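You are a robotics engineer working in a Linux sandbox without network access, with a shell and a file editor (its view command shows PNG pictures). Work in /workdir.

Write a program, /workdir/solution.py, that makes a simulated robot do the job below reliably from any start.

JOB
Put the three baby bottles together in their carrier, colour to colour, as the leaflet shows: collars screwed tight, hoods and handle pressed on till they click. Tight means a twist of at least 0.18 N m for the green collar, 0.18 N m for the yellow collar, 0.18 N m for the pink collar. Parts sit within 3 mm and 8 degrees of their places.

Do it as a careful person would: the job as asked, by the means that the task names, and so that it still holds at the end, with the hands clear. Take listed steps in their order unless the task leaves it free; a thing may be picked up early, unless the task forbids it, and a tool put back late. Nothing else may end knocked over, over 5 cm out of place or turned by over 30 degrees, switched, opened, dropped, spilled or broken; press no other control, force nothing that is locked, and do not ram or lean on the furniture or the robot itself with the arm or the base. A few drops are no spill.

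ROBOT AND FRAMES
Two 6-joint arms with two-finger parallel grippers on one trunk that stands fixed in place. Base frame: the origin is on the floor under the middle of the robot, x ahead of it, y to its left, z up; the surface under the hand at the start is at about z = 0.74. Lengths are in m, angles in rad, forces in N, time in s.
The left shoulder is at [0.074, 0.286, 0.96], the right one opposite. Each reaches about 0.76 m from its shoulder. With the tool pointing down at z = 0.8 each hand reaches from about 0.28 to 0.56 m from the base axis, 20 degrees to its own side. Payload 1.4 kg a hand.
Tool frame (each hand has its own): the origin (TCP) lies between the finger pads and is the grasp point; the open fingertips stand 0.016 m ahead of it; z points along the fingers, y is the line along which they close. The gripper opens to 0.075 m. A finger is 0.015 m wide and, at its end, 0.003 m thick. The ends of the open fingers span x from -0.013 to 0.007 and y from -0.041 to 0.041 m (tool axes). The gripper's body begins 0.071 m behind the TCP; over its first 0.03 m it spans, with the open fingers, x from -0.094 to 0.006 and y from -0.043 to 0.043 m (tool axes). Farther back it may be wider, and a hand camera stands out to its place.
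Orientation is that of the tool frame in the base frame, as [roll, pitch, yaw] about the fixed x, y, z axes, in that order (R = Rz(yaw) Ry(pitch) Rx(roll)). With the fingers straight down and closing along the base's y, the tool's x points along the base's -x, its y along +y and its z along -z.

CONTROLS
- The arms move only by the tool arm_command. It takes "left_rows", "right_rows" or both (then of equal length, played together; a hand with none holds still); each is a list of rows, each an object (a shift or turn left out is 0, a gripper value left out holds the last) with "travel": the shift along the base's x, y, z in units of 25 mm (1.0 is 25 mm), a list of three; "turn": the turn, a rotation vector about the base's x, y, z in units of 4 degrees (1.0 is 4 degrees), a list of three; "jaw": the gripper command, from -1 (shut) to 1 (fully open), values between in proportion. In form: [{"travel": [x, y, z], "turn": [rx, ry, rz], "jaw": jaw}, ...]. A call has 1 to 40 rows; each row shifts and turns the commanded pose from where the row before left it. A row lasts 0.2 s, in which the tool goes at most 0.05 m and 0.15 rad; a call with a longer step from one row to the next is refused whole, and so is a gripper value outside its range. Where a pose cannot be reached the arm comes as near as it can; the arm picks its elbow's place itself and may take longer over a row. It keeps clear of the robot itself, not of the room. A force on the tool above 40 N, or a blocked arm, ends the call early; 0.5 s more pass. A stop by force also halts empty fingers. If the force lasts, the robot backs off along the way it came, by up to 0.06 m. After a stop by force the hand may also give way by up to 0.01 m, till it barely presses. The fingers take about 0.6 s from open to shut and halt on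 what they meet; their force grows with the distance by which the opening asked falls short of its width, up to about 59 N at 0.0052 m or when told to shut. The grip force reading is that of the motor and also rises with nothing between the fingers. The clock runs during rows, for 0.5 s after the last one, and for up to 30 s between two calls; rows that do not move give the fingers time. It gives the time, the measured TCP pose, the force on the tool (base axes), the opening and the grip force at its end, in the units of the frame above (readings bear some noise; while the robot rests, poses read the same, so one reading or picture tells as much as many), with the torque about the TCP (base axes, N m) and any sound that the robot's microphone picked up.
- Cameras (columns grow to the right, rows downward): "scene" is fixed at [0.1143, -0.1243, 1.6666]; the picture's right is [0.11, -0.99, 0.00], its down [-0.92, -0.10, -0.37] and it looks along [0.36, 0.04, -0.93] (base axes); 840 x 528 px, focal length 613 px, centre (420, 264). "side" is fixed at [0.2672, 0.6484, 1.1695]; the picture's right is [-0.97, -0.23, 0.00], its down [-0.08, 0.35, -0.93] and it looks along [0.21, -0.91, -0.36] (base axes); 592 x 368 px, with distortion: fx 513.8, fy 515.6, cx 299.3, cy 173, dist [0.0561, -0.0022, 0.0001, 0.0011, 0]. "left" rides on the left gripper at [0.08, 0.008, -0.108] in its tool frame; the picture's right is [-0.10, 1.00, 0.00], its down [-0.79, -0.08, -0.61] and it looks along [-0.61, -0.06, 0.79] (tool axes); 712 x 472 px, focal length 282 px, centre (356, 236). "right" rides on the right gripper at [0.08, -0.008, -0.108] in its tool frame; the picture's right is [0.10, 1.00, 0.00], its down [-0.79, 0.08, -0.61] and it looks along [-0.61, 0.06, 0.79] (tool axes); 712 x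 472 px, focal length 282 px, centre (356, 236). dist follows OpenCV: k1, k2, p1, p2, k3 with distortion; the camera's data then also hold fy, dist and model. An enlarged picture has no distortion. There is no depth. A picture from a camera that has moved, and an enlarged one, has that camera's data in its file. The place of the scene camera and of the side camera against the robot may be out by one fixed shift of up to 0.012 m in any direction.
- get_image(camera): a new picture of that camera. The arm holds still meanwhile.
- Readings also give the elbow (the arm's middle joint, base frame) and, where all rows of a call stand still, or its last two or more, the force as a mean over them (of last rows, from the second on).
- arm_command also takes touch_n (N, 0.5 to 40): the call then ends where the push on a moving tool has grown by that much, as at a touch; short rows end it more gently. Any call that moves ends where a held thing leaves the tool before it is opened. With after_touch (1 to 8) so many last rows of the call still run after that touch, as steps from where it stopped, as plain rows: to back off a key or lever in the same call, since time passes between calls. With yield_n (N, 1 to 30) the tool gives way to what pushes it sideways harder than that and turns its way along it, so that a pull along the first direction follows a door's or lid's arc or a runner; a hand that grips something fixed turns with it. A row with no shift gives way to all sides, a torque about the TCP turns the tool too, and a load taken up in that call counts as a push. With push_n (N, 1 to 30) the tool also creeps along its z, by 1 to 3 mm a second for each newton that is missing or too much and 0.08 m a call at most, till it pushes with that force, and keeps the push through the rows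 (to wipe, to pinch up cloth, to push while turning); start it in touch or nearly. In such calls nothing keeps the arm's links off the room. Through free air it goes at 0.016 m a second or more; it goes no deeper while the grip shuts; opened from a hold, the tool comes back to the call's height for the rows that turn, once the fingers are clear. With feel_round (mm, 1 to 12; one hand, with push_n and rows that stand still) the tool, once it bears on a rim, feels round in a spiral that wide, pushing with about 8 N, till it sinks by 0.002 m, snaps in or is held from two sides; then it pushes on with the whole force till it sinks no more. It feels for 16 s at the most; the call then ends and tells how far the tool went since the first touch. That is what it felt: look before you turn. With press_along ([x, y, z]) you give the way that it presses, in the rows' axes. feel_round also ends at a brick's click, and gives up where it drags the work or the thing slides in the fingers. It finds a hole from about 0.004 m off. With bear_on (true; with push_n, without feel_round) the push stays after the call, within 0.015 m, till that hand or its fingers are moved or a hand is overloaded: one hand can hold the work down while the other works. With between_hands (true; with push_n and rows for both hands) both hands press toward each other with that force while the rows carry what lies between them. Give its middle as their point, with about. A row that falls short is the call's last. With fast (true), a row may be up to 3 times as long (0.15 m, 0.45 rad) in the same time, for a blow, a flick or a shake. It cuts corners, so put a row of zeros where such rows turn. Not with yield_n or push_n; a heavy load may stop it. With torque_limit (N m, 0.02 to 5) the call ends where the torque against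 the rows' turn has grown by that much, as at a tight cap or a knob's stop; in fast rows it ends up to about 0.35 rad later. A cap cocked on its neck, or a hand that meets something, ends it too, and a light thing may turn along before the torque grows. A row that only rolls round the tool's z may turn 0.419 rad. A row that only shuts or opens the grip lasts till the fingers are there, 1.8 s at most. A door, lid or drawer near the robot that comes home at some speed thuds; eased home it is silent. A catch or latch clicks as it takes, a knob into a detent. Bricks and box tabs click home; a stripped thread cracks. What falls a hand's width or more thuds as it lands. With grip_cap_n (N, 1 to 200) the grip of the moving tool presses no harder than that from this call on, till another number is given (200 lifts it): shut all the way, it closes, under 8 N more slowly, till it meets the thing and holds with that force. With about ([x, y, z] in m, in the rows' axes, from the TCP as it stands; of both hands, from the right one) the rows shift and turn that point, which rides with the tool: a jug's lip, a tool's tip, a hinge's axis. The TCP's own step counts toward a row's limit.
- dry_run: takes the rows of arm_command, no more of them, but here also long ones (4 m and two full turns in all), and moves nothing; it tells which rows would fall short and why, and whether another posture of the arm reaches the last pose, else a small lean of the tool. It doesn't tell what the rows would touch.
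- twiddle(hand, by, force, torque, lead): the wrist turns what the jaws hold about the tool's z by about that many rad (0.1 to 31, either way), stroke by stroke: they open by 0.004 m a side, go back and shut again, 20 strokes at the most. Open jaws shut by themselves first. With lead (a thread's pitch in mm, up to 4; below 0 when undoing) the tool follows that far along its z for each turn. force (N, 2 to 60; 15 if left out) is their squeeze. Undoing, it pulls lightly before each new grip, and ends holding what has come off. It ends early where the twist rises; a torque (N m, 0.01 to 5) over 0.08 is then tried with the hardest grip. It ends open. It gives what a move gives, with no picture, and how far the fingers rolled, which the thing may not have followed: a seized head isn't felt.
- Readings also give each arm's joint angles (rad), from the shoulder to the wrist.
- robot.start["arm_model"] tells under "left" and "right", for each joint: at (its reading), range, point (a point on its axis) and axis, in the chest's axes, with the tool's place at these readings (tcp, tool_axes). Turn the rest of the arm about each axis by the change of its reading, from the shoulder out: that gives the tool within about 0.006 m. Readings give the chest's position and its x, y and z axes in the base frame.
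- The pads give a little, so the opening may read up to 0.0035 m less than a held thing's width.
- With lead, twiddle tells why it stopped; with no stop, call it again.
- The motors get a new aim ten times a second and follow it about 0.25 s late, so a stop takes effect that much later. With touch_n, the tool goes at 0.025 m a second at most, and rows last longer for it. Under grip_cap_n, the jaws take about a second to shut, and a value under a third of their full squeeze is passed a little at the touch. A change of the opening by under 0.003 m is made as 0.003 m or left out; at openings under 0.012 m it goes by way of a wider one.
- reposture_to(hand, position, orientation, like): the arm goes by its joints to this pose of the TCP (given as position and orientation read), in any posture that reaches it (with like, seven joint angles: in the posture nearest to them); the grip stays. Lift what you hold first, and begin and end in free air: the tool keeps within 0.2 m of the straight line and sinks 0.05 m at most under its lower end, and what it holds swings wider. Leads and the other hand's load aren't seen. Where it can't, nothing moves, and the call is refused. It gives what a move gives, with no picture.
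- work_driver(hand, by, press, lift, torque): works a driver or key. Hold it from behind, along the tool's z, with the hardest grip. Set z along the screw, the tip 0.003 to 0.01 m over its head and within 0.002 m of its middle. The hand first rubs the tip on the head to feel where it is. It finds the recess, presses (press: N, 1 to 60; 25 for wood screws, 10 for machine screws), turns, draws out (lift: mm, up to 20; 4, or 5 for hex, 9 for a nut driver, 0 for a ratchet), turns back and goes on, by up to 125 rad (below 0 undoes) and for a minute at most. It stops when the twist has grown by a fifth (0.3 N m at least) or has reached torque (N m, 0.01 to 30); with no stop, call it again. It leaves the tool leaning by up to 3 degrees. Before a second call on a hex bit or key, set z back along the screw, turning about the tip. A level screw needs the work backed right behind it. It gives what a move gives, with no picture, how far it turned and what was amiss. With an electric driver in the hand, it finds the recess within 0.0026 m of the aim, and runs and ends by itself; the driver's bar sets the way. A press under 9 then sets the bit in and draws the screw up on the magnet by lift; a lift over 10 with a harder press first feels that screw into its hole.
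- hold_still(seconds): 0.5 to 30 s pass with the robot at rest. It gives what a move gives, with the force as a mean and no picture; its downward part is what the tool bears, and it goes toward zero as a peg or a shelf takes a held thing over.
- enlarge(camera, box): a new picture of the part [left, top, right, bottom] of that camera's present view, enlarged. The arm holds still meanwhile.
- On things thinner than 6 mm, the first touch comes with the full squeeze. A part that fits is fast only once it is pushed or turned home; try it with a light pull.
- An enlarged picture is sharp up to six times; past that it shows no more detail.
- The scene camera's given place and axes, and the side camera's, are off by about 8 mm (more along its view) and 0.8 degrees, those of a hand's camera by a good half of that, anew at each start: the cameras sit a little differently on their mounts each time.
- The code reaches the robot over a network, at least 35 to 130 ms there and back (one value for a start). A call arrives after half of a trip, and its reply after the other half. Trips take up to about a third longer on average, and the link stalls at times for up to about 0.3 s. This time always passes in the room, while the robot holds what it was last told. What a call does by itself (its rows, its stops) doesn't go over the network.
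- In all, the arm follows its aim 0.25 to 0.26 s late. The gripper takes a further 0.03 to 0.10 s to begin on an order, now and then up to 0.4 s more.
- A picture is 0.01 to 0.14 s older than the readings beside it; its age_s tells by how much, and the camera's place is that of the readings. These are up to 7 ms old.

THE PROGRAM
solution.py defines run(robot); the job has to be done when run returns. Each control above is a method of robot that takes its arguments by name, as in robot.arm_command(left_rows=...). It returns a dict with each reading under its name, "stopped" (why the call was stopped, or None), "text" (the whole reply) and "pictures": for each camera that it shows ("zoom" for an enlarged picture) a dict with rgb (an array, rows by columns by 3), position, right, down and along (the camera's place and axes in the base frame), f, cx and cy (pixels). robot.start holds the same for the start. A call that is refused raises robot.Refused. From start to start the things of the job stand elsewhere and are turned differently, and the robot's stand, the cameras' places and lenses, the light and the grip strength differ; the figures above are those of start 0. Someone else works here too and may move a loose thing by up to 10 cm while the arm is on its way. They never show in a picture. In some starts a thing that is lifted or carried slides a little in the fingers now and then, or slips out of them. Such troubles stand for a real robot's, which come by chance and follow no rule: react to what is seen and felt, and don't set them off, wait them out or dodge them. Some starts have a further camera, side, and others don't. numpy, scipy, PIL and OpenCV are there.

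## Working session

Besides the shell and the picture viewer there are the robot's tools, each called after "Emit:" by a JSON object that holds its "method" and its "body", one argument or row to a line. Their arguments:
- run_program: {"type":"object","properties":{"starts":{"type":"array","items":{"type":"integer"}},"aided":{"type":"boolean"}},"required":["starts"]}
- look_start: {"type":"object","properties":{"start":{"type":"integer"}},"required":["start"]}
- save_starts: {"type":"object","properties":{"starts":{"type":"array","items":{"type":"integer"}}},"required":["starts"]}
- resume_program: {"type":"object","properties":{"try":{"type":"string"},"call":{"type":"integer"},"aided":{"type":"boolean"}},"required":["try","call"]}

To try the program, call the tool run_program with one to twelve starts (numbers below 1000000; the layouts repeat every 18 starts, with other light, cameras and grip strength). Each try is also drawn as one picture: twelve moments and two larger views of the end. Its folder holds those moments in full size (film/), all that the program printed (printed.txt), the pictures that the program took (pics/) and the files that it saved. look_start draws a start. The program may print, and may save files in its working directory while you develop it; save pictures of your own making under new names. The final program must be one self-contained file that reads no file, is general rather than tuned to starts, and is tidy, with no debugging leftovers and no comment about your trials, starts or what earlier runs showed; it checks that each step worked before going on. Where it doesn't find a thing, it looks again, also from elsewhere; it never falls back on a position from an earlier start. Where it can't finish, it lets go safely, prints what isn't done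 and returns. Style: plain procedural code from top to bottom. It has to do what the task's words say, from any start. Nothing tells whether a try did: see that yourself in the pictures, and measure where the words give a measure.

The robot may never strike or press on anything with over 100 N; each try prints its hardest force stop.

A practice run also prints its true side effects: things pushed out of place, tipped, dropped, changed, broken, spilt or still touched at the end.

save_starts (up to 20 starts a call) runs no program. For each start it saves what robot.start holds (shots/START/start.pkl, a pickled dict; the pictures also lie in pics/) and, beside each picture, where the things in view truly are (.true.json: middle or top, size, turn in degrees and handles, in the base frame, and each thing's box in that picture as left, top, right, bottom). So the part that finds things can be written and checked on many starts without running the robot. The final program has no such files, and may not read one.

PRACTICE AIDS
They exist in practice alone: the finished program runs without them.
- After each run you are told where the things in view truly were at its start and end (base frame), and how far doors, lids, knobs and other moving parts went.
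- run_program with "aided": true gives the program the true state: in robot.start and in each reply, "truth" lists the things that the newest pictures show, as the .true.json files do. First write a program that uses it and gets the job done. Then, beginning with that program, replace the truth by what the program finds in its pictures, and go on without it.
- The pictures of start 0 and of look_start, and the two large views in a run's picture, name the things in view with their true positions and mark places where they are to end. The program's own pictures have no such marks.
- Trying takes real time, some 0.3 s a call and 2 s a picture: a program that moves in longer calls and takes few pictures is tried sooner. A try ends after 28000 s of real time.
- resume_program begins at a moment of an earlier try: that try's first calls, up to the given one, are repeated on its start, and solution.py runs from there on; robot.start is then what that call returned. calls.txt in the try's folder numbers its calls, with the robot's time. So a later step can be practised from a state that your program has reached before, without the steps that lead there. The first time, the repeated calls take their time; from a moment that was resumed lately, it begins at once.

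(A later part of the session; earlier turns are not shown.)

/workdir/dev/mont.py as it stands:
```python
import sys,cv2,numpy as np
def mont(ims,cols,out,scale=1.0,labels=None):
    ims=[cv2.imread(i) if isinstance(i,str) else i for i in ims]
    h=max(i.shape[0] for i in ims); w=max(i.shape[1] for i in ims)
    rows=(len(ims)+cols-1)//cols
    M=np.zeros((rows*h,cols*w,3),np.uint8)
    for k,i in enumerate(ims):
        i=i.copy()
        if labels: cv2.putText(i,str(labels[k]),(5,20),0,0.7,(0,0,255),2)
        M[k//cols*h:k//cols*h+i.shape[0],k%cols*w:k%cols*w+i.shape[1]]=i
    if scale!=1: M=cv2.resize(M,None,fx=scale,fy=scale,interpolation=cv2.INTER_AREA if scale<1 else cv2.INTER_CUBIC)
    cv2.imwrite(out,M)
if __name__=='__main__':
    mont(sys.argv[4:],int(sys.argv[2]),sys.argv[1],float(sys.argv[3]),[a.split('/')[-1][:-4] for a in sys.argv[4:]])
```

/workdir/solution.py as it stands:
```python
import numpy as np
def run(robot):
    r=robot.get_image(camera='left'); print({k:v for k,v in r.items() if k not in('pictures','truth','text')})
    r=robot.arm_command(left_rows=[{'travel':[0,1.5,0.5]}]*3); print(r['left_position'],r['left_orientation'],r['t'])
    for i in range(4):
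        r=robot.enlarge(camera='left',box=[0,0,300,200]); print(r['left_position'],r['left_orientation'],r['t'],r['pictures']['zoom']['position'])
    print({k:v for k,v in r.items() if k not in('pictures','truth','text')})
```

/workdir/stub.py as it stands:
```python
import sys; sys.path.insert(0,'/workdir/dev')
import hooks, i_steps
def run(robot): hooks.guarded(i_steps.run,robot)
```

```bash
cd /workdir; awk '/== next white handle/{p=1} p' runs/054_start100/log.txt | grep -v "\[v\|creep" | cut -c1-140 | sed -n 91,130p; grep -h "lowered" runs/05[24]_*/log.txt runs/051_*/log.txt | awk '{print $5}' | sort -n | tr '\n' ' '; grep -n "handle\|peg" src/b_shapes.py
```

```text
2564s c1187 t1842 lowered 15.2 [-0.1, 0.7, 3.9]
2566s c1188 t1844   home [ 0.3 -1.2  4.7]
2569s c1189 t1847   home [ 3.4 -1.6  0.5]
2571s c1190 t1850   home [ 1.8 -0.9  1.4]
2572s c1191 t1851   home [ 2.2 -0.9  2. ]
2574s c1192 t1854   home [ 1.6 -0.6  2.8]
2576s c1193 t1857   home [0.4 0.  1.4]
2576s c1193 t1857   pre [-0.4 -0.   1.6]
2578s c1195 t1857   off [ 0.6 -0.3  1.7] 0.1 True 0.97 0.93
2583s c1198 t1860 lowered 5.5 [1.1, -0.1, 2.5]
2589s c1201 t1862 sits white handle 0.6 0.8 0.1 0.95
2602s c1204 t1869 REPLY None snap []
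2602s c1204 t1869   press 19 [ 0.1 -1.2 -1.6] 4 [-0.5  0.7  1.6 -0.4  0.  -0. ]
2604s c1206 t1872 travel left [0.246 0.467 1.02 ] (8, np.float64(0.8624603355491641)) 19
2606s c1207 t1876 travel right [ 0.246 -0.467  1.02 ] (6, np.float64(0.663889441716904)) 27
2610s c1209 t1882 travel left [0.429 0.069 0.921] (1, np.float64(0.5216042224824808)) 12
2615s c1213 t1887 sits green bottle 0.0 -0.1 0.4 0.82 TRUE [0.556, 0.065] z0.747 y-168.0 t0
2615s c1213 t1887 travel left [0.246 0.467 1.02 ] (1, np.float64(0.5447519464858007)) 12
2618s c1215 t1891 travel right [ 0.427 -0.097  0.884] (1, np.float64(0.5084752818243073)) 12
2622s c1219 t1896 sits yellow bottle 0.2 -0.0 0.2 0.99 TRUE [0.56, -0.011] z0.747 y-66.0 t0
2623s c1219 t1896 travel right [ 0.246 -0.467  1.02 ] (3, np.float64(0.5252690515156827)) 12
2626s c1221 t1900 travel right [ 0.454 -0.107  0.85 ] (3, np.float64(0.5390295124425482)) 12
2630s c1225 t1904 sits pink bottle 0.7 0.0 0.4 0.98 TRUE [0.564, -0.087] z0.747 y82.0 t0
2630s c1225 t1904 travel right [ 0.246 -0.467  1.02 ] (6, np.float64(0.5496326612120417)) 13
-0.7 -0.3 -0.3 -0.3 -0.2 -0.2 -0.2 -0.2 -0.2 -0.1 -0.1 -0.1 0.0 0.0 0.1 0.1 0.1 0.1 0.2 0.2 0.2 0.3 0.3 0.3 0.3 0.4 0.5 0.5 0.5 0.6 0.6 0.6 0.6 0.7 0.7 0.7 0.8 0.8 0.8 0.8 0.9 0.9 0.9 0.9 0.9 1.0 1.0 1.1 1.1 1.1 1.1 1.1 1.1 1.1 1.1 1.1 1.2 1.2 1.2 1.2 1.2 1.2 1.2 1.2 1.3 1.3 1.3 1.3 1.3 1.3 1.3 1.4 1.4 1.4 1.4 1.4 1.4 1.5 1.5 1.5 1.5 1.5 1.5 1.5 1.5 1.5 1.5 1.6 1.6 1.6 1.7 1.7 1.7 1.7 1.8 1.8 1.8 1.9 1.9 1.9 1.9 2.0 2.0 2.0 2.1 2.1 2.2 2.2 2.2 2.2 2.3 2.3 2.3 2.3 2.3 2.4 2.4 2.4 2.4 2.4 2.5 2.5 2.6 2.6 2.7 2.7 2.7 2.7 2.8 2.8 2.8 2.9 2.9 2.9 2.9 3.0 3.0 3.1 3.1 3.2 3.2 3.3 3.4 3.5 3.5 3.6 3.6 3.7 3.8 3.8 3.8 3.9 4.5 5.0 5.1 5.3 5.4 5.5 7.2 15.1 15.2 15.2 13:    'handle': [(0, 0), (15.1, 0), (15.1, 2), (9.4,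 18.2), (7.1, 18.2), (7.1, 150), (15, 161), (15, 170), (11.5, 175), (0, 175)],
15:    'peg': [(0, 0), (5.6, 0), (5.6, 16.8), (4.4, 18), (0, 18)],
```

```bash
cd /workdir; cp stub.py solution.py; cd dev; timeout 300 python3 sim.py 1 4; df -h /workdir | tail -1; du -sh ../runs
```

```text
L1  13s
L4  15s
/dev/vda        252G   25G   57G  31% /
23G	../runs
```

Emit:
{"method": "run_program", "body": {
  "starts": [108,109,112,115,120,121,122,125,113,118],
  "aided": true
}}

```text
start 108: the program ran to its end; ended at 1786 s after 1120 calls; force stops 0; side effects: none; picture: runs/056_start108/film.png
truly, at the start (base frame, m): bottle carrier middle [0.541, -0.102, 0.753], turned -91.0 degrees; green baby bottle middle [0.564, 0.07, 0.796], turned 32.0 degrees; vent insert middle [0.27, -0.057, 0.749], turned 95.0 degrees; bottle teat middle [0.403, 0.004, 0.758], turned 17.0 degrees; yellow baby bottle middle [0.419, 0.123, 0.796], turned 146.0 degrees; vent insert middle [0.299, -0.263, 0.749], turned 97.0 degrees; bottle teat middle [0.339, 0.101, 0.758], turned -174.0 degrees; pink baby bottle middle [0.655, 0.108, 0.796], turned -172.0 degrees; vent insert middle [0.641, -0.209, 0.749], turned 138.0 degrees; bottle teat middle [0.636, -0.132, 0.758], turned -140.0 degrees; green collar middle [0.323, 0.011, 0.749], turned -106.0 degrees; green hood middle [0.628, -0.334, 0.763], turned -98.0 degrees; yellow collar middle [0.379, -0.071, 0.749], turned 63.0 degrees; yellow hood middle [0.482, -0.278, 0.763], turned 141.0 degrees; pink collar middle [0.397, -0.252, 0.749], turned -83.0 degrees; pink hood middle [0.302, -0.17, 0.763], turned -168.0 degrees
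truly, at the end (base frame, m): bottle carrier middle [0.538, -0.102, 0.753], turned -91.0 degrees; green baby bottle middle [0.519, -0.025, 0.803], turned 113.0 degrees; vent insert middle [0.519, -0.025, 0.857], turned -58.0 degrees; bottle teat middle [0.518, -0.178, 0.879], turned 84.0 degrees; yellow baby bottle middle [0.518, -0.102, 0.803], turned -140.0 degrees; vent insert middle [0.518, -0.102, 0.857], turned -81.0 degrees; bottle teat middle [0.519, -0.101, 0.879], turned 102.0 degrees; pink baby bottle middle [0.517, -0.178, 0.803], turned -77.0 degrees; vent insert middle [0.517, -0.178, 0.857], turned -119.0 degrees; bottle teat middle [0.52, -0.025, 0.879], turned -73.0 degrees; green collar middle [0.519, -0.025, 0.858], turned 61.0 degrees; green hood middle [0.519, -0.025, 0.882], turned -77.0 degrees; yellow collar middle [0.518, -0.102, 0.858], turned 141.0 degrees; yellow hood middle [0.518, -0.102, 0.882], turned -160.0 degrees; pink collar middle [0.517, -0.178, 0.858], turned 23.0 degrees; pink hood middle [0.517, -0.178, 0.882], turned 148.0 degrees
c217 SHIFT white handle [ 0.583 -0.254  0.74 ] [-0. -0.  1.] cost=2.52 hand=right tilt=0.63 turn=0.0000 0.16 <shift c217>
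c233 FORGET white handle [ 0.301 -0.058  0.745]
c351 BALK amber teat right 0.95 None
c351 NOT HELD amber teat 0.0292 6.20 0.95
c353 FORGET amber teat [ 0.642 -0.135  0.74 ]
All three bottles are put together in the carrier.
real 3103s calls 1120 cpu 198 rss 241

start 109: the program ran to its end; ended at 1696 s after 1117 calls; force stops 0; side effects: none; picture: runs/056_start109/film.png
truly, at the start (base frame, m): bottle carrier middle [0.572, -0.084, 0.753], turned -99.0 degrees; green baby bottle middle [0.524, 0.099, 0.796], turned 173.0 degrees; vent insert middle [0.319, 0.154, 0.749], turned -89.0 degrees; bottle teat middle [0.357, -0.099, 0.758], turned -41.0 degrees; yellow baby bottle middle [0.444, 0.123, 0.796], turned 29.0 degrees; vent insert middle [0.351, -0.248, 0.749], turned 83.0 degrees; bottle teat middle [0.457, -0.036, 0.758], turned 23.0 degrees; pink baby bottle middle [0.652, 0.102, 0.796], turned -32.0 degrees; vent insert middle [0.343, -0.18, 0.749], turned -159.0 degrees; bottle teat middle [0.516, -0.269, 0.758], turned 111.0 degrees; green collar middle [0.445, -0.263, 0.749], turned 10.0 degrees; green hood middle [0.463, -0.34, 0.763], turned 61.0 degrees; yellow collar middle [0.357, -0.021, 0.749], turned -168.0 degrees; yellow hood middle [0.607, -0.291, 0.763], turned -66.0 degrees; pink collar middle [0.449, -0.148, 0.749], turned 171.0 degrees; pink hood middle [0.364, -0.348, 0.763], turned 89.0 degrees
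truly, at the end (base frame, m): bottle carrier middle [0.569, -0.085, 0.753], turned -99.0 degrees; green baby bottle middle [0.56, -0.008, 0.803], turned -75.0 degrees; vent insert middle [0.55, -0.082, 0.857], turned -111.0 degrees; bottle teat middle [0.561, -0.008, 0.879], turned -180.0 degrees; yellow baby bottle middle [0.55, -0.082, 0.803], turned 125.0 degrees; vent insert middle [0.538, -0.157, 0.857], turned -160.0 degrees; bottle teat middle [0.538, -0.158, 0.879], turned 112.0 degrees; pink baby bottle middle [0.538, -0.157, 0.803], turned 86.0 degrees; vent insert middle [0.56, -0.008, 0.857], turned 90.0 degrees; bottle teat middle [0.551, -0.083, 0.879], turned 176.0 degrees; green collar middle [0.56, -0.008, 0.858], turned -173.0 degrees; green hood middle [0.56, -0.008, 0.882], turned 147.0 degrees; yellow collar middle [0.55, -0.082, 0.858], turned -151.0 degrees; yellow hood middle [0.55, -0.082, 0.882], turned 15.0 degrees; pink collar middle [0.538, -0.157, 0.858], turned -54.0 degrees; pink hood middle [0.538, -0.157, 0.882], turned -142.0 degrees
c571 FORGET yellow collar [ 0.358 -0.027  0.74 ]
All three bottles are put together in the carrier.
real 3034s calls 1117 cpu 197 rss 241

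start 112: the program ran to its end; ended at 1629 s after 1067 calls; force stops 0; side effects: none; picture: runs/056_start112/film.png
truly, at the start (base frame, m): bottle carrier middle [0.482, -0.005, 0.753], turned -90.0 degrees; green baby bottle middle [0.427, 0.183, 0.796], turned -94.0 degrees; vent insert middle [0.334, 0.121, 0.749], turned -102.0 degrees; bottle teat middle [0.324, 0.245, 0.758], turned -63.0 degrees; yellow baby bottle middle [0.312, 0.056, 0.796], turned -90.0 degrees; vent insert middle [0.322, -0.191, 0.749], turned -169.0 degrees; bottle teat middle [0.251, 0.211, 0.758], turned -69.0 degrees; pink baby bottle middle [0.498, 0.222, 0.796], turned -102.0 degrees; vent insert middle [0.238, -0.317, 0.749], turned 177.0 degrees; bottle teat middle [0.312, -0.254, 0.758], turned 117.0 degrees; green collar middle [0.388, -0.057, 0.749], turned 171.0 degrees; green hood middle [0.524, -0.23, 0.763], turned -78.0 degrees; yellow collar middle [0.585, -0.009, 0.749], turned 146.0 degrees; yellow hood middle [0.421, -0.236, 0.763], turned 53.0 degrees; pink collar middle [0.31, -0.068, 0.749], turned 44.0 degrees; pink hood middle [0.235, -0.082, 0.763], turned 26.0 degrees
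truly, at the end (base frame, m): bottle carrier middle [0.481, -0.006, 0.753], turned -90.0 degrees; green baby bottle middle [0.461, 0.07, 0.803], turned -37.0 degrees; vent insert middle [0.461, -0.005, 0.857], turned -18.0 degrees; bottle teat middle [0.461, -0.083, 0.879], turned -78.0 degrees; yellow baby bottle middle [0.461, -0.005, 0.803], turned -32.0 degrees; bottle teat middle [0.461, -0.005, 0.879], turned -109.0 degrees; pink baby bottle middle [0.461, -0.082, 0.803], turned -74.0 degrees; vent insert middle [0.461, 0.07, 0.857], turned 16.0 degrees; bottle teat middle [0.462, 0.07, 0.879], turned -142.0 degrees; green collar middle [0.461, 0.07, 0.858], turned -119.0 degrees; green hood middle [0.461, 0.07, 0.882], turned -24.0 degrees; yellow collar middle [0.461, -0.005, 0.858], turned 176.0 degrees; yellow hood middle [0.461, -0.005, 0.882], turned 80.0 degrees; pink collar middle [0.461, -0.082, 0.858], turned 120.0 degrees; pink hood middle [0.461, -0.082, 0.882], turned -75.0 degrees; carrier handle middle [0.516, -0.006, 0.835], turned -51.0 degrees
c918 BALK pink hood left 0.88 None
All three bottles are put together in the carrier.
real 2933s calls 1067 cpu 199 rss 248

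start 115: the program ran to its end; ended at 1666 s after 1110 calls; force stops 0; side effects: none; picture: runs/056_start115/film.png
truly, at the start (base frame, m): bottle carrier middle [0.482, -0.053, 0.753], turned -88.0 degrees; green baby bottle middle [0.487, 0.158, 0.796], turned 23.0 degrees; vent insert middle [0.376, -0.046, 0.749], turned -2.0 degrees; bottle teat middle [0.35, 0.033, 0.758], turned 102.0 degrees; yellow baby bottle middle [0.316, 0.112, 0.796], turned 124.0 degrees; vent insert middle [0.288, -0.284, 0.749], turned 139.0 degrees; bottle teat middle [0.243, 0.146, 0.758], turned 3.0 degrees; pink baby bottle middle [0.571, 0.138, 0.796], turned -83.0 degrees; vent insert middle [0.223, -0.232, 0.749], turned -171.0 degrees; bottle teat middle [0.284, -0.006, 0.758], turned -106.0 degrees; green collar middle [0.586, -0.173, 0.749], turned 170.0 degrees; green hood middle [0.57, -0.264, 0.763], turned -15.0 degrees; yellow collar middle [0.292, -0.177, 0.749], turned -174.0 degrees; yellow hood middle [0.48, -0.272, 0.763], turned -55.0 degrees; pink collar middle [0.295, -0.079, 0.749], turned -144.0 degrees; pink hood middle [0.356, -0.298, 0.763], turned 83.0 degrees
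truly, at the end (base frame, m): bottle carrier middle [0.48, -0.053, 0.753], turned -88.0 degrees; green baby bottle middle [0.458, 0.022, 0.803], turned 46.0 degrees; vent insert middle [0.463, -0.13, 0.857], turned 89.0 degrees; yellow baby bottle middle [0.46, -0.053, 0.803], turned -167.0 degrees; bottle teat middle [0.461, -0.053, 0.879], turned -57.0 degrees; pink baby bottle middle [0.462, -0.129, 0.803], turned -34.0 degrees; bottle teat middle [0.458, 0.022, 0.879], turned -28.0 degrees; green collar middle [0.458, 0.022, 0.858], turned -73.0 degrees; green hood middle [0.458, 0.022, 0.882], turned 61.0 degrees; yellow collar middle [0.46, -0.053, 0.858], turned -70.0 degrees; yellow hood middle [0.46, -0.053, 0.882], turned -17.0 degrees; pink collar middle [0.462, -0.129, 0.858], turned -116.0 degrees; pink hood middle [0.462, -0.129, 0.882], turned 167.0 degrees; carrier handle middle [0.516, -0.052, 0.835], turned 41.0 degrees; mixer handle middle [0.29, -0.496, 0.758], turned -90.0 degrees; spray arm middle [0.26, 0.495, 0.75], turned -90.0 degrees
All three bottles are put together in the carrier.
real 2906s calls 1110 cpu 196 rss 241

start 120: the program ran to its end; ended at 3675 s after 2749 calls; force stops 0; side effects: none; picture: runs/056_start120/film.png
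truly, at the start (base frame, m): bottle carrier middle [0.532, 0.095, 0.753], turned -90.0 degrees; green baby bottle middle [0.486, 0.289, 0.796], turned 51.0 degrees; vent insert middle [0.292, 0.033, 0.749], turned 46.0 degrees; bottle teat middle [0.307, 0.32, 0.758], turned 141.0 degrees; yellow baby bottle middle [0.382, 0.308, 0.796], turned -166.0 degrees; vent insert middle [0.366, 0.112, 0.749], turned -50.0 degrees; bottle teat middle [0.353, -0.059, 0.758], turned 155.0 degrees; pink baby bottle middle [0.638, 0.233, 0.796], turned 159.0 degrees; vent insert middle [0.444, -0.089, 0.749], turned 91.0 degrees; bottle teat middle [0.321, 0.238, 0.758], turned -22.0 degrees; green collar middle [0.376, 0.01, 0.749], turned -106.0 degrees; green hood middle [0.639, 0.145, 0.763], turned 7.0 degrees; yellow collar middle [0.391, 0.186, 0.749], turned -148.0 degrees; yellow hood middle [0.649, 0.015, 0.763], turned -113.0 degrees; pink collar middle [0.6, 0.325, 0.749], turned 97.0 degrees; pink hood middle [0.622, -0.147, 0.763], turned 111.0 degrees
truly, at the end (base frame, m): bottle carrier middle [0.476, 0.111, 0.753], turned -66.0 degrees; green baby bottle middle [0.427, 0.173, 0.803], turned 22.0 degrees; vent insert middle [0.458, 0.102, 0.857], turned -4.0 degrees; bottle teat middle [0.428, 0.173, 0.879], turned -129.0 degrees; yellow baby bottle middle [0.459, 0.103, 0.803], turned 121.0 degrees; vent insert middle [0.49, 0.033, 0.857], turned -52.0 degrees; bottle teat middle [0.458, 0.102, 0.879], turned -145.0 degrees; pink baby bottle middle [0.49, 0.034, 0.803], turned 159.0 degrees; vent insert middle [0.428, 0.173, 0.857], turned 120.0 degrees; bottle teat middle [0.49, 0.033, 0.879], turned -51.0 degrees; green collar middle [0.427, 0.173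, 0.862], turned 53.0 degrees; green hood middle [0.639, 0.145, 0.763], turned 7.0 degrees; yellow collar middle [0.367, 0.186, 0.749], turned -150.0 degrees; yellow hood middle [0.649, 0.015, 0.763], turned -113.0 degrees; pink collar middle [0.6, 0.325, 0.749], turned 97.0 degrees; pink hood middle [0.622, -0.147, 0.763], turned 111.0 degrees
8648215)) None
c2043 NOT TIGHT TRUE [0.349, -0.016] z1.189 y33.0 t78
c2084 NO ROUTE right [ 0.29  -0.128  1.203] (25, np.float64(0.5938236205406635)) None
c2084 NOT TIGHT TRUE [0.352, -0.016] z1.19 y7.0 t78
c2148 NO ROUTE right [ 0.291 -0.128  1.201] (29, np.float64(0.5917224368126224)) None
c2148 NOT TIGHT TRUE [0.353, -0.015] z1.188 y7.0 t77
c2184 NO ROUTE right [ 0.288 -0.13   1.201] (27, np.float64(0.5904268600954684)) None
c2184 NOT TIGHT TRUE [0.35, -0.018] z1.189 y7.0 t78
c2221 NO ROUTE right [ 0.29  -0.129  1.203] (26, np.float64(0.6162987681156098)) None
c2221 NOT TIGHT TRUE [0.352, -0.016] z1.189 y7.0 t78
c2262 NO ROUTE right [ 0.287 -0.13   1.205] (25, np.float64(0.6025657772039444)) None
c2262 NOT TIGHT TRUE [0.349, -0.017] z1.191 y7.0 t78
c2300 NO ROUTE right [ 0.29  -0.129  1.203] (29, np.float64(0.6008139071619805)) None
c2300 NOT TIGHT TRUE [0.351, -0.015] z1.19 y7.0 t78
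c2344 NO ROUTE right [ 0.29  -0.129  1.202] (26, np.float64(0.5704565486721682)) None
c2344 NOT TIGHT TRUE [0.352, -0.016] z1.188 y7.0 t78
c2385 NO ROUTE right [ 0.289 -0.13   1.203] (28, np.float64(0.601640867256404)) None
c2385 NOT TIGHT TRUE [0.352, -0.017] z1.189 y7.0 t78
c2428 NO ROUTE right [ 0.291 -0.131  1.203] (27, np.float64(0.5867696266129279)) None
c2428 NOT TIGHT TRUE [0.353, -0.018] z1.189 y7.0 t78
c2472 NO ROUTE right [ 0.287 -0.127  1.2  ] (29, np.float64(0.5987526374373606)) None
c2472 NOT TIGHT TRUE [0.349, -0.015] z1.187 y7.0 t77
c2505 NO ROUTE right [ 0.289 -0.127  1.202] (25, np.float64(0.5935303823827422)) None
c2505 NOT TIGHT TRUE [0.351, -0.014] z1.189 y7.0 t78
c2542 NO ROUTE right [ 0.289 -0.13   1.2  ] (27, np.float64(0.5854742072201115)) None
c2542 NOT TIGHT TRUE [0.351, -0.016] z1.187 y8.0 t77
c2583 NO ROUTE right [ 0.29  -0.129  1.203] (27, np.float64(0.579931426325495)) None
c2583 NOT TIGHT TRUE [0.352, -0.016] z1.19 y6.0 t77
c2634 NO ROUTE right [ 0.288 -0.13   1.2  ] (28, np.float64(0.5646151657286536)) None
c2634 NOT TIGHT TRUE [0.35, -0.017] z1.187 y7.0 t78
c2676 NO ROUTE right [ 0.292 -0.131  1.202] (24, np.float64(0.5963385222711186)) None
c2676 NOT TIGHT TRUE [0.353, -0.018] z1.186 y-5.0 t77
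c2724 NO ROUTE right [ 0.292 -0.131  1.2  ] (24, np.float64(0.548472303798111)) None
c2724 NOT TIGHT TRUE [0.353, -0.018] z1.183 y-12.0 t77
Not done: yellow collar, pink collar, green hood, yellow hood, pink hood, white handle, tightening the green collar, tightening the yellow collar, tightening the pink collar
real 7038s calls 2749 cpu 585 rss 248

start 121: the program ran to its end; ended at 2016 s after 1277 calls; force stops 0; side effects: none; picture: runs/056_start121/film.png
truly, at the start (base frame, m): bottle carrier middle [0.58, 0.055, 0.753], turned 92.0 degrees; green baby bottle middle [0.494, 0.229, 0.796], turned 27.0 degrees; vent insert middle [0.325, -0.006, 0.749], turned -49.0 degrees; bottle teat middle [0.291, 0.147, 0.758], turned 46.0 degrees; yellow baby bottle middle [0.401, 0.144, 0.796], turned -153.0 degrees; vent insert middle [0.501, -0.153, 0.749], turned 23.0 degrees; bottle teat middle [0.336, 0.226, 0.758], turned -60.0 degrees; pink baby bottle middle [0.618, 0.218, 0.796], turned 169.0 degrees; vent insert middle [0.355, -0.188, 0.749], turned -5.0 degrees; bottle teat middle [0.409, 0.244, 0.758], turned -62.0 degrees; green collar middle [0.418, 0.066, 0.749], turned -90.0 degrees; green hood middle [0.471, -0.065, 0.763], turned -162.0 degrees; yellow collar middle [0.344, -0.089, 0.749], turned -170.0 degrees; yellow hood middle [0.291, -0.221, 0.763], turned 108.0 degrees; pink collar middle [0.478, 0.148, 0.749], turned 69.0 degrees; pink hood middle [0.432, -0.146, 0.763], turned -34.0 degrees
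truly, at the end (base frame, m): bottle carrier middle [0.576, 0.056, 0.753], turned 92.0 degrees; green baby bottle middle [0.599, -0.019, 0.803], turned 154.0 degrees; vent insert middle [0.592, 0.133, 0.857], turned 163.0 degrees; bottle teat middle [0.599, -0.019, 0.879], turned -21.0 degrees; yellow baby bottle middle [0.595, 0.057, 0.803], turned -39.0 degrees; vent insert middle [0.599, -0.019, 0.857], turned -162.0 degrees; bottle teat middle [0.595, 0.058, 0.879], turned -17.0 degrees; pink baby bottle middle [0.592, 0.133, 0.803], turned -61.0 degrees; vent insert middle [0.594, 0.057, 0.857], turned 172.0 degrees; bottle teat middle [0.592, 0.133, 0.879], turned 2.0 degrees; green collar middle [0.599, -0.019, 0.858], turned -7.0 degrees; green hood middle [0.599, -0.019, 0.882], turned -156.0 degrees; yellow collar middle [0.595, 0.057, 0.858], turned 21.0 degrees; yellow hood middle [0.595, 0.057, 0.882], turned -152.0 degrees; pink collar middle [0.592, 0.133, 0.858], turned 155.0 degrees; pink hood middle [0.592, 0.133, 0.882], turned -43.0 degrees
c265 BALK blue vent right 0.0000 None
c432 NO ROOM amber teat 47.14
c439 FORGET amber teat [ 0.399 -0.038  0.741]
All three bottles are put together in the carrier.
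real 3341s calls 1277 cpu 209 rss 241

start 122: the program ran to its end; ended at 1555 s after 1027 calls; force stops 0; side effects: none; picture: runs/056_start122/film.png
truly, at the start (base frame, m): bottle carrier middle [0.482, 0.045, 0.753], turned -90.0 degrees; green baby bottle middle [0.507, 0.219, 0.796], turned -77.0 degrees; vent insert middle [0.314, 0.021, 0.749], turned 17.0 degrees; bottle teat middle [0.299, 0.11, 0.758], turned 38.0 degrees; yellow baby bottle middle [0.42, 0.272, 0.796], turned -113.0 degrees; vent insert middle [0.217, 0.057, 0.749], turned 160.0 degrees; bottle teat middle [0.285, 0.287, 0.758], turned 87.0 degrees; pink baby bottle middle [0.295, 0.196, 0.796], turned -144.0 degrees; vent insert middle [0.413, -0.162, 0.749], turned -56.0 degrees; bottle teat middle [0.38, 0.104, 0.758], turned 17.0 degrees; green collar middle [0.366, -0.057, 0.749], turned 76.0 degrees; green hood middle [0.51, -0.124, 0.763], turned 103.0 degrees; yellow collar middle [0.376, 0.172, 0.749], turned 90.0 degrees; yellow hood middle [0.306, -0.174, 0.763], turned 180.0 degrees; pink collar middle [0.584, 0.126, 0.749], turned 86.0 degrees; pink hood middle [0.279, -0.042, 0.763], turned -74.0 degrees
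truly, at the end (base frame, m): bottle carrier middle [0.481, 0.045, 0.753], turned -90.0 degrees; green baby bottle middle [0.461, 0.121, 0.803], turned -46.0 degrees; yellow baby bottle middle [0.462, 0.045, 0.803], turned -112.0 degrees; vent insert middle [0.461, -0.032, 0.857], turned -174.0 degrees; bottle teat middle [0.462, 0.121, 0.879], turned 71.0 degrees; pink baby bottle middle [0.461, -0.032, 0.803], turned -65.0 degrees; vent insert middle [0.462, 0.045, 0.857], turned 70.0 degrees; bottle teat middle [0.462, 0.045, 0.879], turned 19.0 degrees; green collar middle [0.461, 0.121, 0.858], turned 134.0 degrees; green hood middle [0.461, 0.121, 0.882], turned 148.0 degrees; yellow collar middle [0.462, 0.045, 0.858], turned 162.0 degrees; yellow hood middle [0.462, 0.045, 0.882], turned -166.0 degrees; pink collar middle [0.461, -0.032, 0.858], turned 168.0 degrees; pink hood middle [0.461, -0.032, 0.882], turned -55.0 degrees; carrier handle middle [0.517, 0.045, 0.835], turned -83.0 degrees; new cartridge middle [0.27, -0.503, 0.777], turned -90.0 degrees
c866 MOVED yellow hood [ 0.309 -0.166  0.74 ] [ 0.361 -0.178  0.74 ] [v291 left ]
c868 MOVED yellow hood [ 0.36  -0.179  0.74 ] [ 0.404 -0.186  0.74 ] [v293 left ]
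All three bottles are put together in the carrier.
real 2804s calls 1027 cpu 191 rss 241

start 125: the program ran to its end; ended at 1611 s after 1032 calls; force stops 0; side effects: none; picture: runs/056_start125/film.png
truly, at the start (base frame, m): bottle carrier middle [0.582, -0.055, 0.753], turned -90.0 degrees; green baby bottle middle [0.683, -0.047, 0.796], turned -179.0 degrees; vent insert middle [0.673, -0.183, 0.749], turned 83.0 degrees; bottle teat middle [0.528, 0.165, 0.758], turned -50.0 degrees; yellow baby bottle middle [0.42, 0.19, 0.796], turned -17.0 degrees; vent insert middle [0.477, -0.122, 0.749], turned 156.0 degrees; bottle teat middle [0.491, -0.022, 0.758], turned 8.0 degrees; pink baby bottle middle [0.614, 0.177, 0.796], turned 37.0 degrees; vent insert middle [0.319, -0.143, 0.749], turned -106.0 degrees; bottle teat middle [0.564, 0.104, 0.758], turned 117.0 degrees; green collar middle [0.404, -0.161, 0.749], turned 64.0 degrees; green hood middle [0.641, -0.276, 0.763], turned 112.0 degrees; yellow collar middle [0.448, 0.069, 0.749], turned -173.0 degrees; yellow hood middle [0.475, -0.198, 0.763], turned 5.0 degrees; pink collar middle [0.407, -0.061, 0.749], turned -28.0 degrees; pink hood middle [0.566, -0.299, 0.763], turned -9.0 degrees
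truly, at the end (base frame, m): bottle carrier middle [0.581, -0.056, 0.753], turned -90.0 degrees; green baby bottle middle [0.561, 0.02, 0.803], turned -52.0 degrees; vent insert middle [0.562, -0.057, 0.857], turned -170.0 degrees; bottle teat middle [0.562, 0.02, 0.879], turned -65.0 degrees; yellow baby bottle middle [0.561, -0.056, 0.803], turned -1.0 degrees; vent insert middle [0.562, -0.132, 0.857], turned -71.0 degrees; bottle teat middle [0.562, -0.132, 0.879], turned 84.0 degrees; pink baby bottle middle [0.561, -0.132, 0.803], turned 96.0 degrees; vent insert middle [0.562, 0.02, 0.857], turned 119.0 degrees; bottle teat middle [0.562, -0.057, 0.879], turned -173.0 degrees; green collar middle [0.561, 0.02, 0.858], turned -169.0 degrees; green hood middle [0.561, 0.02, 0.882], turned 142.0 degrees; yellow collar middle [0.561, -0.056, 0.858], turned -131.0 degrees; yellow hood middle [0.561, -0.056, 0.882], turned 38.0 degrees; pink collar middle [0.561, -0.132, 0.858], turned 47.0 degrees; pink hood middle [0.561, -0.132, 0.882], turned 70.0 degrees
c193 MOVED blue vent [ 0.663 -0.192  0.74 ] [ 0.669 -0.222  0.74 ] [v62 right ]
c195 MOVED blue vent [ 0.669 -0.222  0.74 ] [ 0.677 -0.259  0.74 ] [v64 right ]
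All three bottles are put together in the carrier.
real 2961s calls 1032 cpu 192 rss 248

start 113: the program ran to its end; ended at 1620 s after 1006 calls; force stops 0; side effects: none; picture: runs/056_start113/film.png
truly, at the start (base frame, m): bottle carrier middle [0.487, 0.12, 0.753], turned -88.0 degrees; green baby bottle middle [0.417, 0.303, 0.796], turned -82.0 degrees; vent insert middle [0.367, 0.105, 0.749], turned -21.0 degrees; bottle teat middle [0.276, 0.133, 0.758], turned 163.0 degrees; yellow baby bottle middle [0.276, 0.054, 0.796], turned 105.0 degrees; vent insert middle [0.238, -0.199, 0.749], turned 172.0 degrees; bottle teat middle [0.377, 0.006, 0.758], turned -56.0 degrees; pink baby bottle middle [0.533, 0.315, 0.796], turned -49.0 degrees; vent insert middle [0.247, -0.109, 0.749], turned 66.0 degrees; bottle teat middle [0.261, 0.2, 0.758], turned -53.0 degrees; green collar middle [0.301, 0.302, 0.749], turned 28.0 degrees; green hood middle [0.554, -0.06, 0.763], turned 124.0 degrees; yellow collar middle [0.376, 0.177, 0.749], turned 49.0 degrees; yellow hood middle [0.366, -0.093, 0.763], turned 70.0 degrees; pink collar middle [0.223, 0.298, 0.749], turned -152.0 degrees; pink hood middle [0.487, -0.146, 0.763], turned 154.0 degrees
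truly, at the end (base frame, m): bottle carrier middle [0.486, 0.12, 0.753], turned -87.0 degrees; green baby bottle middle [0.462, 0.196, 0.803], turned -39.0 degrees; vent insert middle [0.47, 0.044, 0.857], turned 76.0 degrees; bottle teat middle [0.466, 0.119, 0.879], turned 7.0 degrees; yellow baby bottle middle [0.466, 0.119, 0.803], turned -75.0 degrees; vent insert middle [0.466, 0.119, 0.857], turned -39.0 degrees; bottle teat middle [0.463, 0.196, 0.879], turned 30.0 degrees; pink baby bottle middle [0.469, 0.044, 0.803], turned -22.0 degrees; vent insert middle [0.463, 0.196, 0.857], turned -109.0 degrees; bottle teat middle [0.47, 0.044, 0.879], turned -71.0 degrees; green collar middle [0.462, 0.196, 0.858], turned 25.0 degrees; green hood middle [0.462, 0.196, 0.882], turned 158.0 degrees; yellow collar middle [0.466, 0.119, 0.858], turned 141.0 degrees; yellow hood middle [0.466, 0.119, 0.882], turned 97.0 degrees; pink collar middle [0.469, 0.044, 0.858], turned -154.0 degrees; pink hood middle [0.469, 0.044, 0.882], turned -167.0 degrees
c415 NO ROUTE right [ 0.284 -0.124  1.094] (31, np.float64(0.7453085530458363)) None
c415 NOT TIGHT TRUE [0.351, -0.007] z1.069 y162.0 t88
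All three bottles are put together in the carrier.
real 2939s calls 1006 cpu 189 rss 248

start 118: the program ran to its end; ended at 1739 s after 1127 calls; force stops 1, the hardest at 40 N; side effects: none; picture: runs/056_start118/film.png
truly, at the start (base frame, m): bottle carrier middle [0.584, -0.011, 0.753], turned -88.0 degrees; green baby bottle middle [0.527, 0.159, 0.796], turned 83.0 degrees; vent insert middle [0.453, -0.111, 0.749], turned -17.0 degrees; bottle teat middle [0.51, 0.232, 0.758], turned -42.0 degrees; yellow baby bottle middle [0.345, 0.16, 0.796], turned -157.0 degrees; vent insert middle [0.524, -0.169, 0.749], turned -134.0 degrees; bottle teat middle [0.434, 0.187, 0.758], turned -14.0 degrees; pink baby bottle middle [0.7, -0.019, 0.796], turned 6.0 degrees; vent insert middle [0.322, -0.061, 0.749], turned 89.0 degrees; bottle teat middle [0.632, 0.152, 0.758], turned -156.0 degrees; green collar middle [0.448, -0.025, 0.749], turned 6.0 degrees; green hood middle [0.616, -0.175, 0.763], turned 90.0 degrees; yellow collar middle [0.373, 0.037, 0.749], turned -91.0 degrees; yellow hood middle [0.703, -0.129, 0.763], turned -8.0 degrees; pink collar middle [0.466, 0.054, 0.749], turned 67.0 degrees; pink hood middle [0.384, -0.16, 0.763], turned -43.0 degrees
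truly, at the end (base frame, m): bottle carrier middle [0.592, -0.001, 0.753], turned -81.0 degrees; green baby bottle middle [0.56, 0.071, 0.803], turned -108.0 degrees; vent insert middle [0.56, 0.071, 0.857], turned 155.0 degrees; bottle teat middle [0.573, -0.004, 0.879], turned 4.0 degrees; yellow baby bottle middle [0.573, -0.004, 0.803], turned -50.0 degrees; vent insert middle [0.585, -0.079, 0.857], turned 70.0 degrees; bottle teat middle [0.56, 0.071, 0.879], turned 31.0 degrees; pink baby bottle middle [0.585, -0.079, 0.803], turned 139.0 degrees; vent insert middle [0.573, -0.004, 0.857], turned -24.0 degrees; bottle teat middle [0.586, -0.079, 0.879], turned -58.0 degrees; green collar middle [0.56, 0.071, 0.858], turned 103.0 degrees; green hood middle [0.56, 0.071, 0.882], turned 123.0 degrees; yellow collar middle [0.573, -0.004, 0.858], turned 80.0 degrees; yellow hood middle [0.573, -0.004, 0.882], turned -12.0 degrees; pink collar middle [0.585, -0.079, 0.858], turned 138.0 degrees; pink hood middle [0.585, -0.079, 0.882], turned -3.0 degrees
c263 BALK amber teat right 0.97 None
c263 NOT HELD amber teat 0.0293 7.00 0.97
c265 FORGET amber teat [0.439 0.194 0.74 ]
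c313 BALK amber teat left 0.08 None
c351 MOVED amber teat [0.514 0.24  0.74 ] [0.598 0.254 0.74 ] [v129 left ]
c1024 ASTRAY right [ -1.9 -39.1 -27.9 -27.3  -0.1   1.3] False
c1025 BALK yellow hood right 0.86 stopped in row 13 (right hand): the force on the tool passed its limit at 40 N (the readings are from after the stop); the commanded pose is now the measured one
c1030 ASTRAY right [  5.4 -18.3  17.5  40.1  -5.5 -30.8] False
All three bottles are put together in the carrier.
real 3105s calls 1127 cpu 197 rss 241
```

```bash
cd /workdir; grep -n "NO ROUTE\|NOT TIGHT\|== tighten\|TROUBLE" runs/056_start120/log.txt | head -12 | cut -c1-200; awk '/== tighten/{p++} p==1' runs/056_start120/log.txt | grep -v "creep\|home" | cut -c1-200 | head -40; ls runs/056_start120/*.pkl | grep -v k_ | head -40 | tr '\n' ' '
```

```text
520:760s c436 t610 == tighten <twisted c436>
530:795s c447 t624 NO ROUTE right [ 0.29  -0.127  1.2  ] (24, np.float64(0.6748440744402884)) None
531:795s c447 t624 NOT TIGHT TRUE [0.355, -0.012] z1.184 y-9.0 t77
570:896s c476 t665 == tighten <twisted c476>
581:933s c488 t683 NO ROUTE right [ 0.29  -0.127  1.206] (31, np.float64(0.6353360361989224)) None
582:933s c488 t683 NOT TIGHT TRUE [0.356, -0.013] z1.187 y-17.0 t77
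624:1048s c520 t724 == tighten <twisted c520>
635:1083s c532 t742 NO ROUTE right [ 0.287 -0.129  1.207] (31, np.float64(0.6309496814323043)) None
636:1083s c532 t742 NOT TIGHT TRUE [0.353, -0.015] z1.189 y-17.0 t77
666:1178s c556 t776 == tighten <twisted c556>
679:1218s c570 t799 NO ROUTE right [ 0.287 -0.126  1.206] (34, np.float64(0.651004640241142)) None
680:1218s c570 t799 NOT TIGHT TRUE [0.355, -0.012] z1.187 y-18.0 t78
760s c436 t610 == tighten <twisted c436>
761s c436 t610 travel left [0.509 0.174 0.94 ] (7, np.float64(0.22854001516612316)) 10
764s c438 t612  [v151 left ]
767s c440 t615  [v152 left ho0.76/17 bo0.93/214 ho0.91/99 bo0.90/234 bo0.82/495 ca0.88/227]
769s c442 t616  [v153 left ho0.92/12 bo0.90/178 ho0.95/99 bo0.89/221 bo0.82/494 ca0.86/214]
769s c442 t616 at green bottle left tilt 33 turn -20 miss [0.1 0.3 1.5] [0.2 0.7 1.6] 0.82
778s c445 t619  [v154 left ho1.00/4 ho0.50/4 bo0.94/178 ho0.95/65 bo0.88/196 bo0.76/462 ca0.86/298]
778s c445 t619 held [ 63.    1.4 106.4] [ 0.8 -0.8] 0.0432 0.76
779s c445 t619 travel left [0.376 0.047 1.246] (24, np.float64(0.6748440744402884)) 17
795s c447 t624  [v155 left ho0.97/37 bo0.84/458]
795s c447 t624 NO ROUTE right [ 0.29  -0.127  1.2  ] (24, np.float64(0.6748440744402884)) None
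795s c447 t624 NOT TIGHT TRUE [0.355, -0.012] z1.184 y-9.0 t77
796s c448 t624  [v156 left ho0.94/35 bo0.84/460]
797s c448 t624 travel left [0.508 0.175 0.909] (12, np.float64(0.4929069499591973)) 16
812s c449 t630 travel right [0.37  0.    0.919] (1, np.float64(0.5824987091243962)) 14
827s c452 t634  [v157 left ho0.91/11 bo0.88/195 ho0.96/72 bo0.89/239 bo0.77/503 ca0.88/281]
827s c452 t634  [v158 right co0.95/195 bo1.00/46 co0.98/56 ho0.90/39 bo0.92/439 bo0.91/249 ca0.93/493]
828s c452 t634  <over c452>
865s c463 t650   pre [-0.8  0.   6.2]
868s c465 t650  [v159 left ho1.00/12 bo1.00/48 ho0.94/95 bo0.89/224 bo0.88/425 ca0.93/475]
868s c465 t650  [v160 right co0.97/39 co0.98/97 ho0.73/30 bo0.90/417 bo0.90/273 ca0.97/532]
868s c465 t650   off [-0.1  0.3  6.2] 0.1 True 0.89 0.95
879s c467 t657   pre [0.2 0.3 5.6]
882s c469 t657  [v161 left ho1.00/9 bo1.00/51 ho0.92/97 bo0.79/209 bo0.85/425 ca0.91/472]
882s c469 t657  [v162 right co0.97/37 co0.95/100 ho0.73/30 bo0.92/417 bo0.91/275 ca0.95/528]
882s c469 t657   off [ 0.2 -0.1  5.2] 0.1 True 0.87 0.93
890s c472 t660  [v163 left ho1.00/10 bo0.97/34 ho0.92/114 bo0.85/131 bo0.83/300 ca0.94/553]
890s c472 t660  [v164 right co1.00/56 co1.00/17 ho0.67/21 bo0.92/287 bo0.99/144 ca0.97/632]
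890s c472 t660 lowered 0.8 [3.9, -0.2, 1.4]
895s c475 t662  [v165 left ho1.00/8 bo1.00/32 ho0.91/117 bo0.97/99 bo0.82/302 ca0.93/553]
895s c475 t662  [v166 right co0.98/55 co1.00/17 ho0.58/19 bo0.91/288 bo0.99/145 ca0.93/626]
895s c475 t662 sits green bottle 0.6 -0.3 0.2 0.87 TRUE [0.511, 0.171] z0.747 y12.0 t0
runs/056_start120/c1015.pkl runs/056_start120/c1034.pkl runs/056_start120/c1051.pkl runs/056_start120/c106.pkl runs/056_start120/c1066.pkl runs/056_start120/c1083.pkl runs/056_start120/c1103.pkl runs/056_start120/c1120.pkl runs/056_start120/c1140.pkl runs/056_start120/c1157.pkl runs/056_start120/c1184.pkl runs/056_start120/c1201.pkl runs/056_start120/c1219.pkl runs/056_start120/c1236.pkl runs/056_start120/c1253.pkl runs/056_start120/c1270.pkl runs/056_start120/c1299.pkl runs/056_start120/c1316.pkl runs/056_start120/c1329.pkl runs/056_start120/c1346.pkl runs/056_start120/c1369.pkl runs/056_start120/c1386.pkl runs/056_start120/c1408.pkl runs/056_start120/c1425.pkl runs/056_start120/c1438.pkl runs/056_start120/c1455.pkl runs/056_start120/c1482.pkl runs/056_start120/c1499.pkl runs/056_start120/c1515.pkl runs/056_start120/c1532.pkl runs/056_start120/c154.pkl runs/056_start120/c1550.pkl runs/056_start120/c1567.pkl runs/056_start120/c1587.pkl runs/056_start120/c1604.pkl runs/056_start120/c1624.pkl runs/056_start120/c1641.pkl runs/056_start120/c1665.pkl runs/056_start120/c1683.pkl runs/056_start120/c169.pkl 
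```

```bash
cd /workdir; grep -h "travel\|NO ROUTE" runs/056_start113/log.txt | awk '{ if ($0 ~ / 1\.(0[5-9]|[12])[0-9]* *\]/) print }' | cut -c1-150; echo; grep -n "c10[12][0-9] \|c103[0-9] " runs/056_start118/log.txt | cut -c1-220; grep -c drifted runs/056_*/log.txt
```

```text
689s c413 t588 travel left [0.379 0.048 1.104] (31, np.float64(0.7453085530458363)) 21
703s c415 t594 NO ROUTE right [ 0.284 -0.124  1.094] (31, np.float64(0.7453085530458363)) None
807s c449 t651 travel left [0.348 0.116 1.187] (21, np.float64(0.7332497882026856)) 18
823s c451 t657 travel right [ 0.308 -0.072  1.143] (7, np.float64(0.6519400084026359)) 32
1441s c590 t922 travel left [0.435 0.047 1.187] (35, np.float64(0.5902020412992883)) 17
1460s c592 t928 travel right [ 0.351 -0.127  1.141] (3, np.float64(0.577968089778303)) 30
2052s c733 t1180 travel right [ 0.435 -0.108  1.103] (25, np.float64(0.5808484157185121)) 18
2071s c735 t1185 travel left [0.349 0.071 1.097] (7, np.float64(0.5871856594191147)) 17

1092:2886s c1010 t1558  [v322 left ho0.84/246 ho1.00/20 bo0.63/137 bo0.88/206]
1093:2886s c1010 t1558  [v323 right ho0.96/179 ho0.72/25 bo0.89/429 ca0.97/98 bo0.84/230]
1094:2886s c1010 t1558 sits pink hood 0.5 0.8 0.3 0.89 TRUE [0.584, -0.079] z0.86 y-4.0 t0
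1095:2891s c1014 t1562  [v324 left ho0.86/196 ho0.92/24 bo0.57/14 bo1.00/6]
1096:2891s c1014 t1562  [v325 right ho0.88/182 bo0.89/276]
1097:2895s c1015 t1565   creep left [-0.6, 0.98, 0.79, 0.53, -0.13, 0.1] miss [-2.0, 3.2, -5.8, 6.5, 4.4, -2.0] trail [-0.9, -13.0, 8.0, -8.0, 2.6, -4.1]
1098:2896s c1016 t1566   tip [-0.5 -0.3  1.6] 47.82
1099:2904s c1017 t1569 REPLY None snap []
1100:2904s c1017 t1569   press 15 [ 4.9 -3.4  8.3] 2 [-0.6  1.   0.8  0.5 -0.1  0.1]
1101:2907s c1020 t1570  [v326 left ho0.89/259 ho0.94/83 bo0.97/34 bo0.89/140]
1102:2907s c1020 t1570  [v327 right ho0.90/257 ho0.62/21 bo0.90/459 ca1.00/90 bo0.86/222]
1103:2907s c1020 t1570 sits pink hood 0.2 -0.3 0.1 0.89 TRUE [0.584, -0.079] z0.859 y-4.0 t0
1104:2907s c1020 t1570 == next yellow hood [ 0.709 -0.121] right 5.1 <hood c1020>
1105:2907s c1020 t1570 travel left [0.246 0.467 1.02 ] (6, np.float64(0.8349831121684844)) 20
1106:2911s c1022 t1577 travel right [ 0.701 -0.123  0.824] (61, np.float64(0.971544567068611)) 15
1107:2915s c1024 t1581 ASTRAY right [ -1.9 -39.1 -27.9 -27.3  -0.1   1.3] False
1108:2915s c1024 t1581  [v328 right ]
1109:2917s c1025 t1584 REPLY stopped in row 13 (right hand): the force on the tool passed its limit at 40 N (the readings are from after the stop); the commanded pose is now the measured one None []
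1110:2917s c1025 t1584 BALK yellow hood right 0.86 stopped in row 13 (right hand): the force on the tool passed its limit at 40 N (the readings are from after the stop); the commanded pose is now the measured one
1111:2918s c1026 t1586 == next yellow hood [ 0.709 -0.121] right 10.1 <hood c1026>
1112:2918s c1026 t1586 travel right [ 0.701 -0.123  0.824] (1, np.float64(0.23783147828835738)) 3
1113:2920s c1028 t1588 drifted right [-2.5 -0.6 -2.8]
1114:2922s c1030 t1589 ASTRAY right [  5.4 -18.3  17.5  40.1  -5.5 -30.8] False
1115:2922s c1030 t1589  [v329 right ]
1116:2924s c1032 t1591  [v330 right ho0.72/246]
1117:2926s c1034 t1595   creep right [0.25, 1.43, 0.57, 0.36, 0.03, -0.04] miss [0.5, 16.8, -17.8, 1.8, -0.2, -1.6] trail [-3.0, -4.8, 8.0, -8.0, 0.7, -4.2]
1118:2927s c1035 t1597   creep right [0.25, 1.43, 0.57, 0.36, 0.03, -0.04] miss [-0.4, 1.7, 7.4, -18.9, 2.2, -1.3] trail [-2.7, 12.0, -8.0, 8.0, -1.2, -2.8]
1119:2928s c1036 t1599   creep right [0.25, 1.43, 0.57, 0.36, 0.03, -0.04] miss [0.8, -1.4, 13.9, -14.8, -2.3, -0.3] trail [-2.6, 13.0, -8.0, 7.4, 1.4, -2.4]
1120:2929s c1037 t1599  [v331 right ho0.72/246]
1121:2929s c1037 t1599 at yellow hood right tilt 48 turn 0 miss [-0.   0.   2.4] [ 1.1 -0.4  2.5] 0.72
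runs/056_start108/log.txt:11
runs/056_start109/log.txt:23
runs/056_start112/log.txt:2
runs/056_start113/log.txt:2
runs/056_start115/log.txt:17
runs/056_start118/log.txt:7
runs/056_start120/log.txt:1
runs/056_start121/log.txt:2
runs/056_start122/log.txt:0
runs/056_start125/log.txt:4
```

```bash
cd /workdir; cat m.sh; ./m.sh 056_start118 2 1 328 329 330 331; grep -n "sits.*bottle" runs/056_start118/log.txt | cut -c1-140; grep -c ASTRAY runs/056_*/log.txt
```

```text
#!/bin/bash
# m.sh run cols scale n1 n2 ... : montage of debug pictures
r=$1; c=$2; s=$3; shift 3; f=""
for n in "$@"; do f="$f $(ls runs/$r/v$(printf %03d $n).jpg)"; done
python3 -c "
import sys; sys.path.insert(0,'dev')
from mont import mont
mont(sys.argv[1:],$c,'view/a.png',$s)" $f
79:120s c67 t80 sits green bottle 0.7 -0.0 0.1 0.93 TRUE [0.562, 0.065] z0.747 y85.0 t0
124:198s c105 t135 sits yellow bottle 0.6 -0.0 0.0 0.93 TRUE [0.564, -0.011] z0.747 y145.0 t0
175:268s c145 t189 sits pink bottle 0.9 -0.0 0.1 0.98 TRUE [0.591, -0.078] z0.747 y-14.0 t0
649:1301s c583 t843 sits green bottle 0.7 -1.4 0.1 0.81 TRUE [0.56, 0.071] z0.747 y-107.0 t0
811:1995s c753 t1127 sits pink bottle 0.6 -0.1 0.3 0.93 TRUE [0.585, -0.079] z0.747 y138.0 t0
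994:2704s c928 t1424 sits yellow bottle 0.5 -1.8 0.2 0.69 TRUE [0.572, -0.005] z0.747 y-49.0 t0
1208:3085s c1114 t1717 sits green bottle 0.3 -0.4 0.3 0.87 TRUE [0.56, 0.071] z0.747 y-108.0 t0
1215:3095s c1120 t1726 sits yellow bottle 0.8 0.0 0.9 0.91 TRUE [0.573, -0.004] z0.747 y-50.0 t0
1222:3103s c1126 t1735 sits pink bottle 0.5 0.0 1.1 1.00 TRUE [0.585, -0.079] z0.747 y139.0 t0
runs/056_start108/log.txt:0
runs/056_start109/log.txt:0
runs/056_start112/log.txt:0
runs/056_start113/log.txt:0
runs/056_start115/log.txt:0
runs/056_start118/log.txt:2
runs/056_start120/log.txt:0
runs/056_start121/log.txt:0
runs/056_start122/log.txt:0
runs/056_start125/log.txt:0
```

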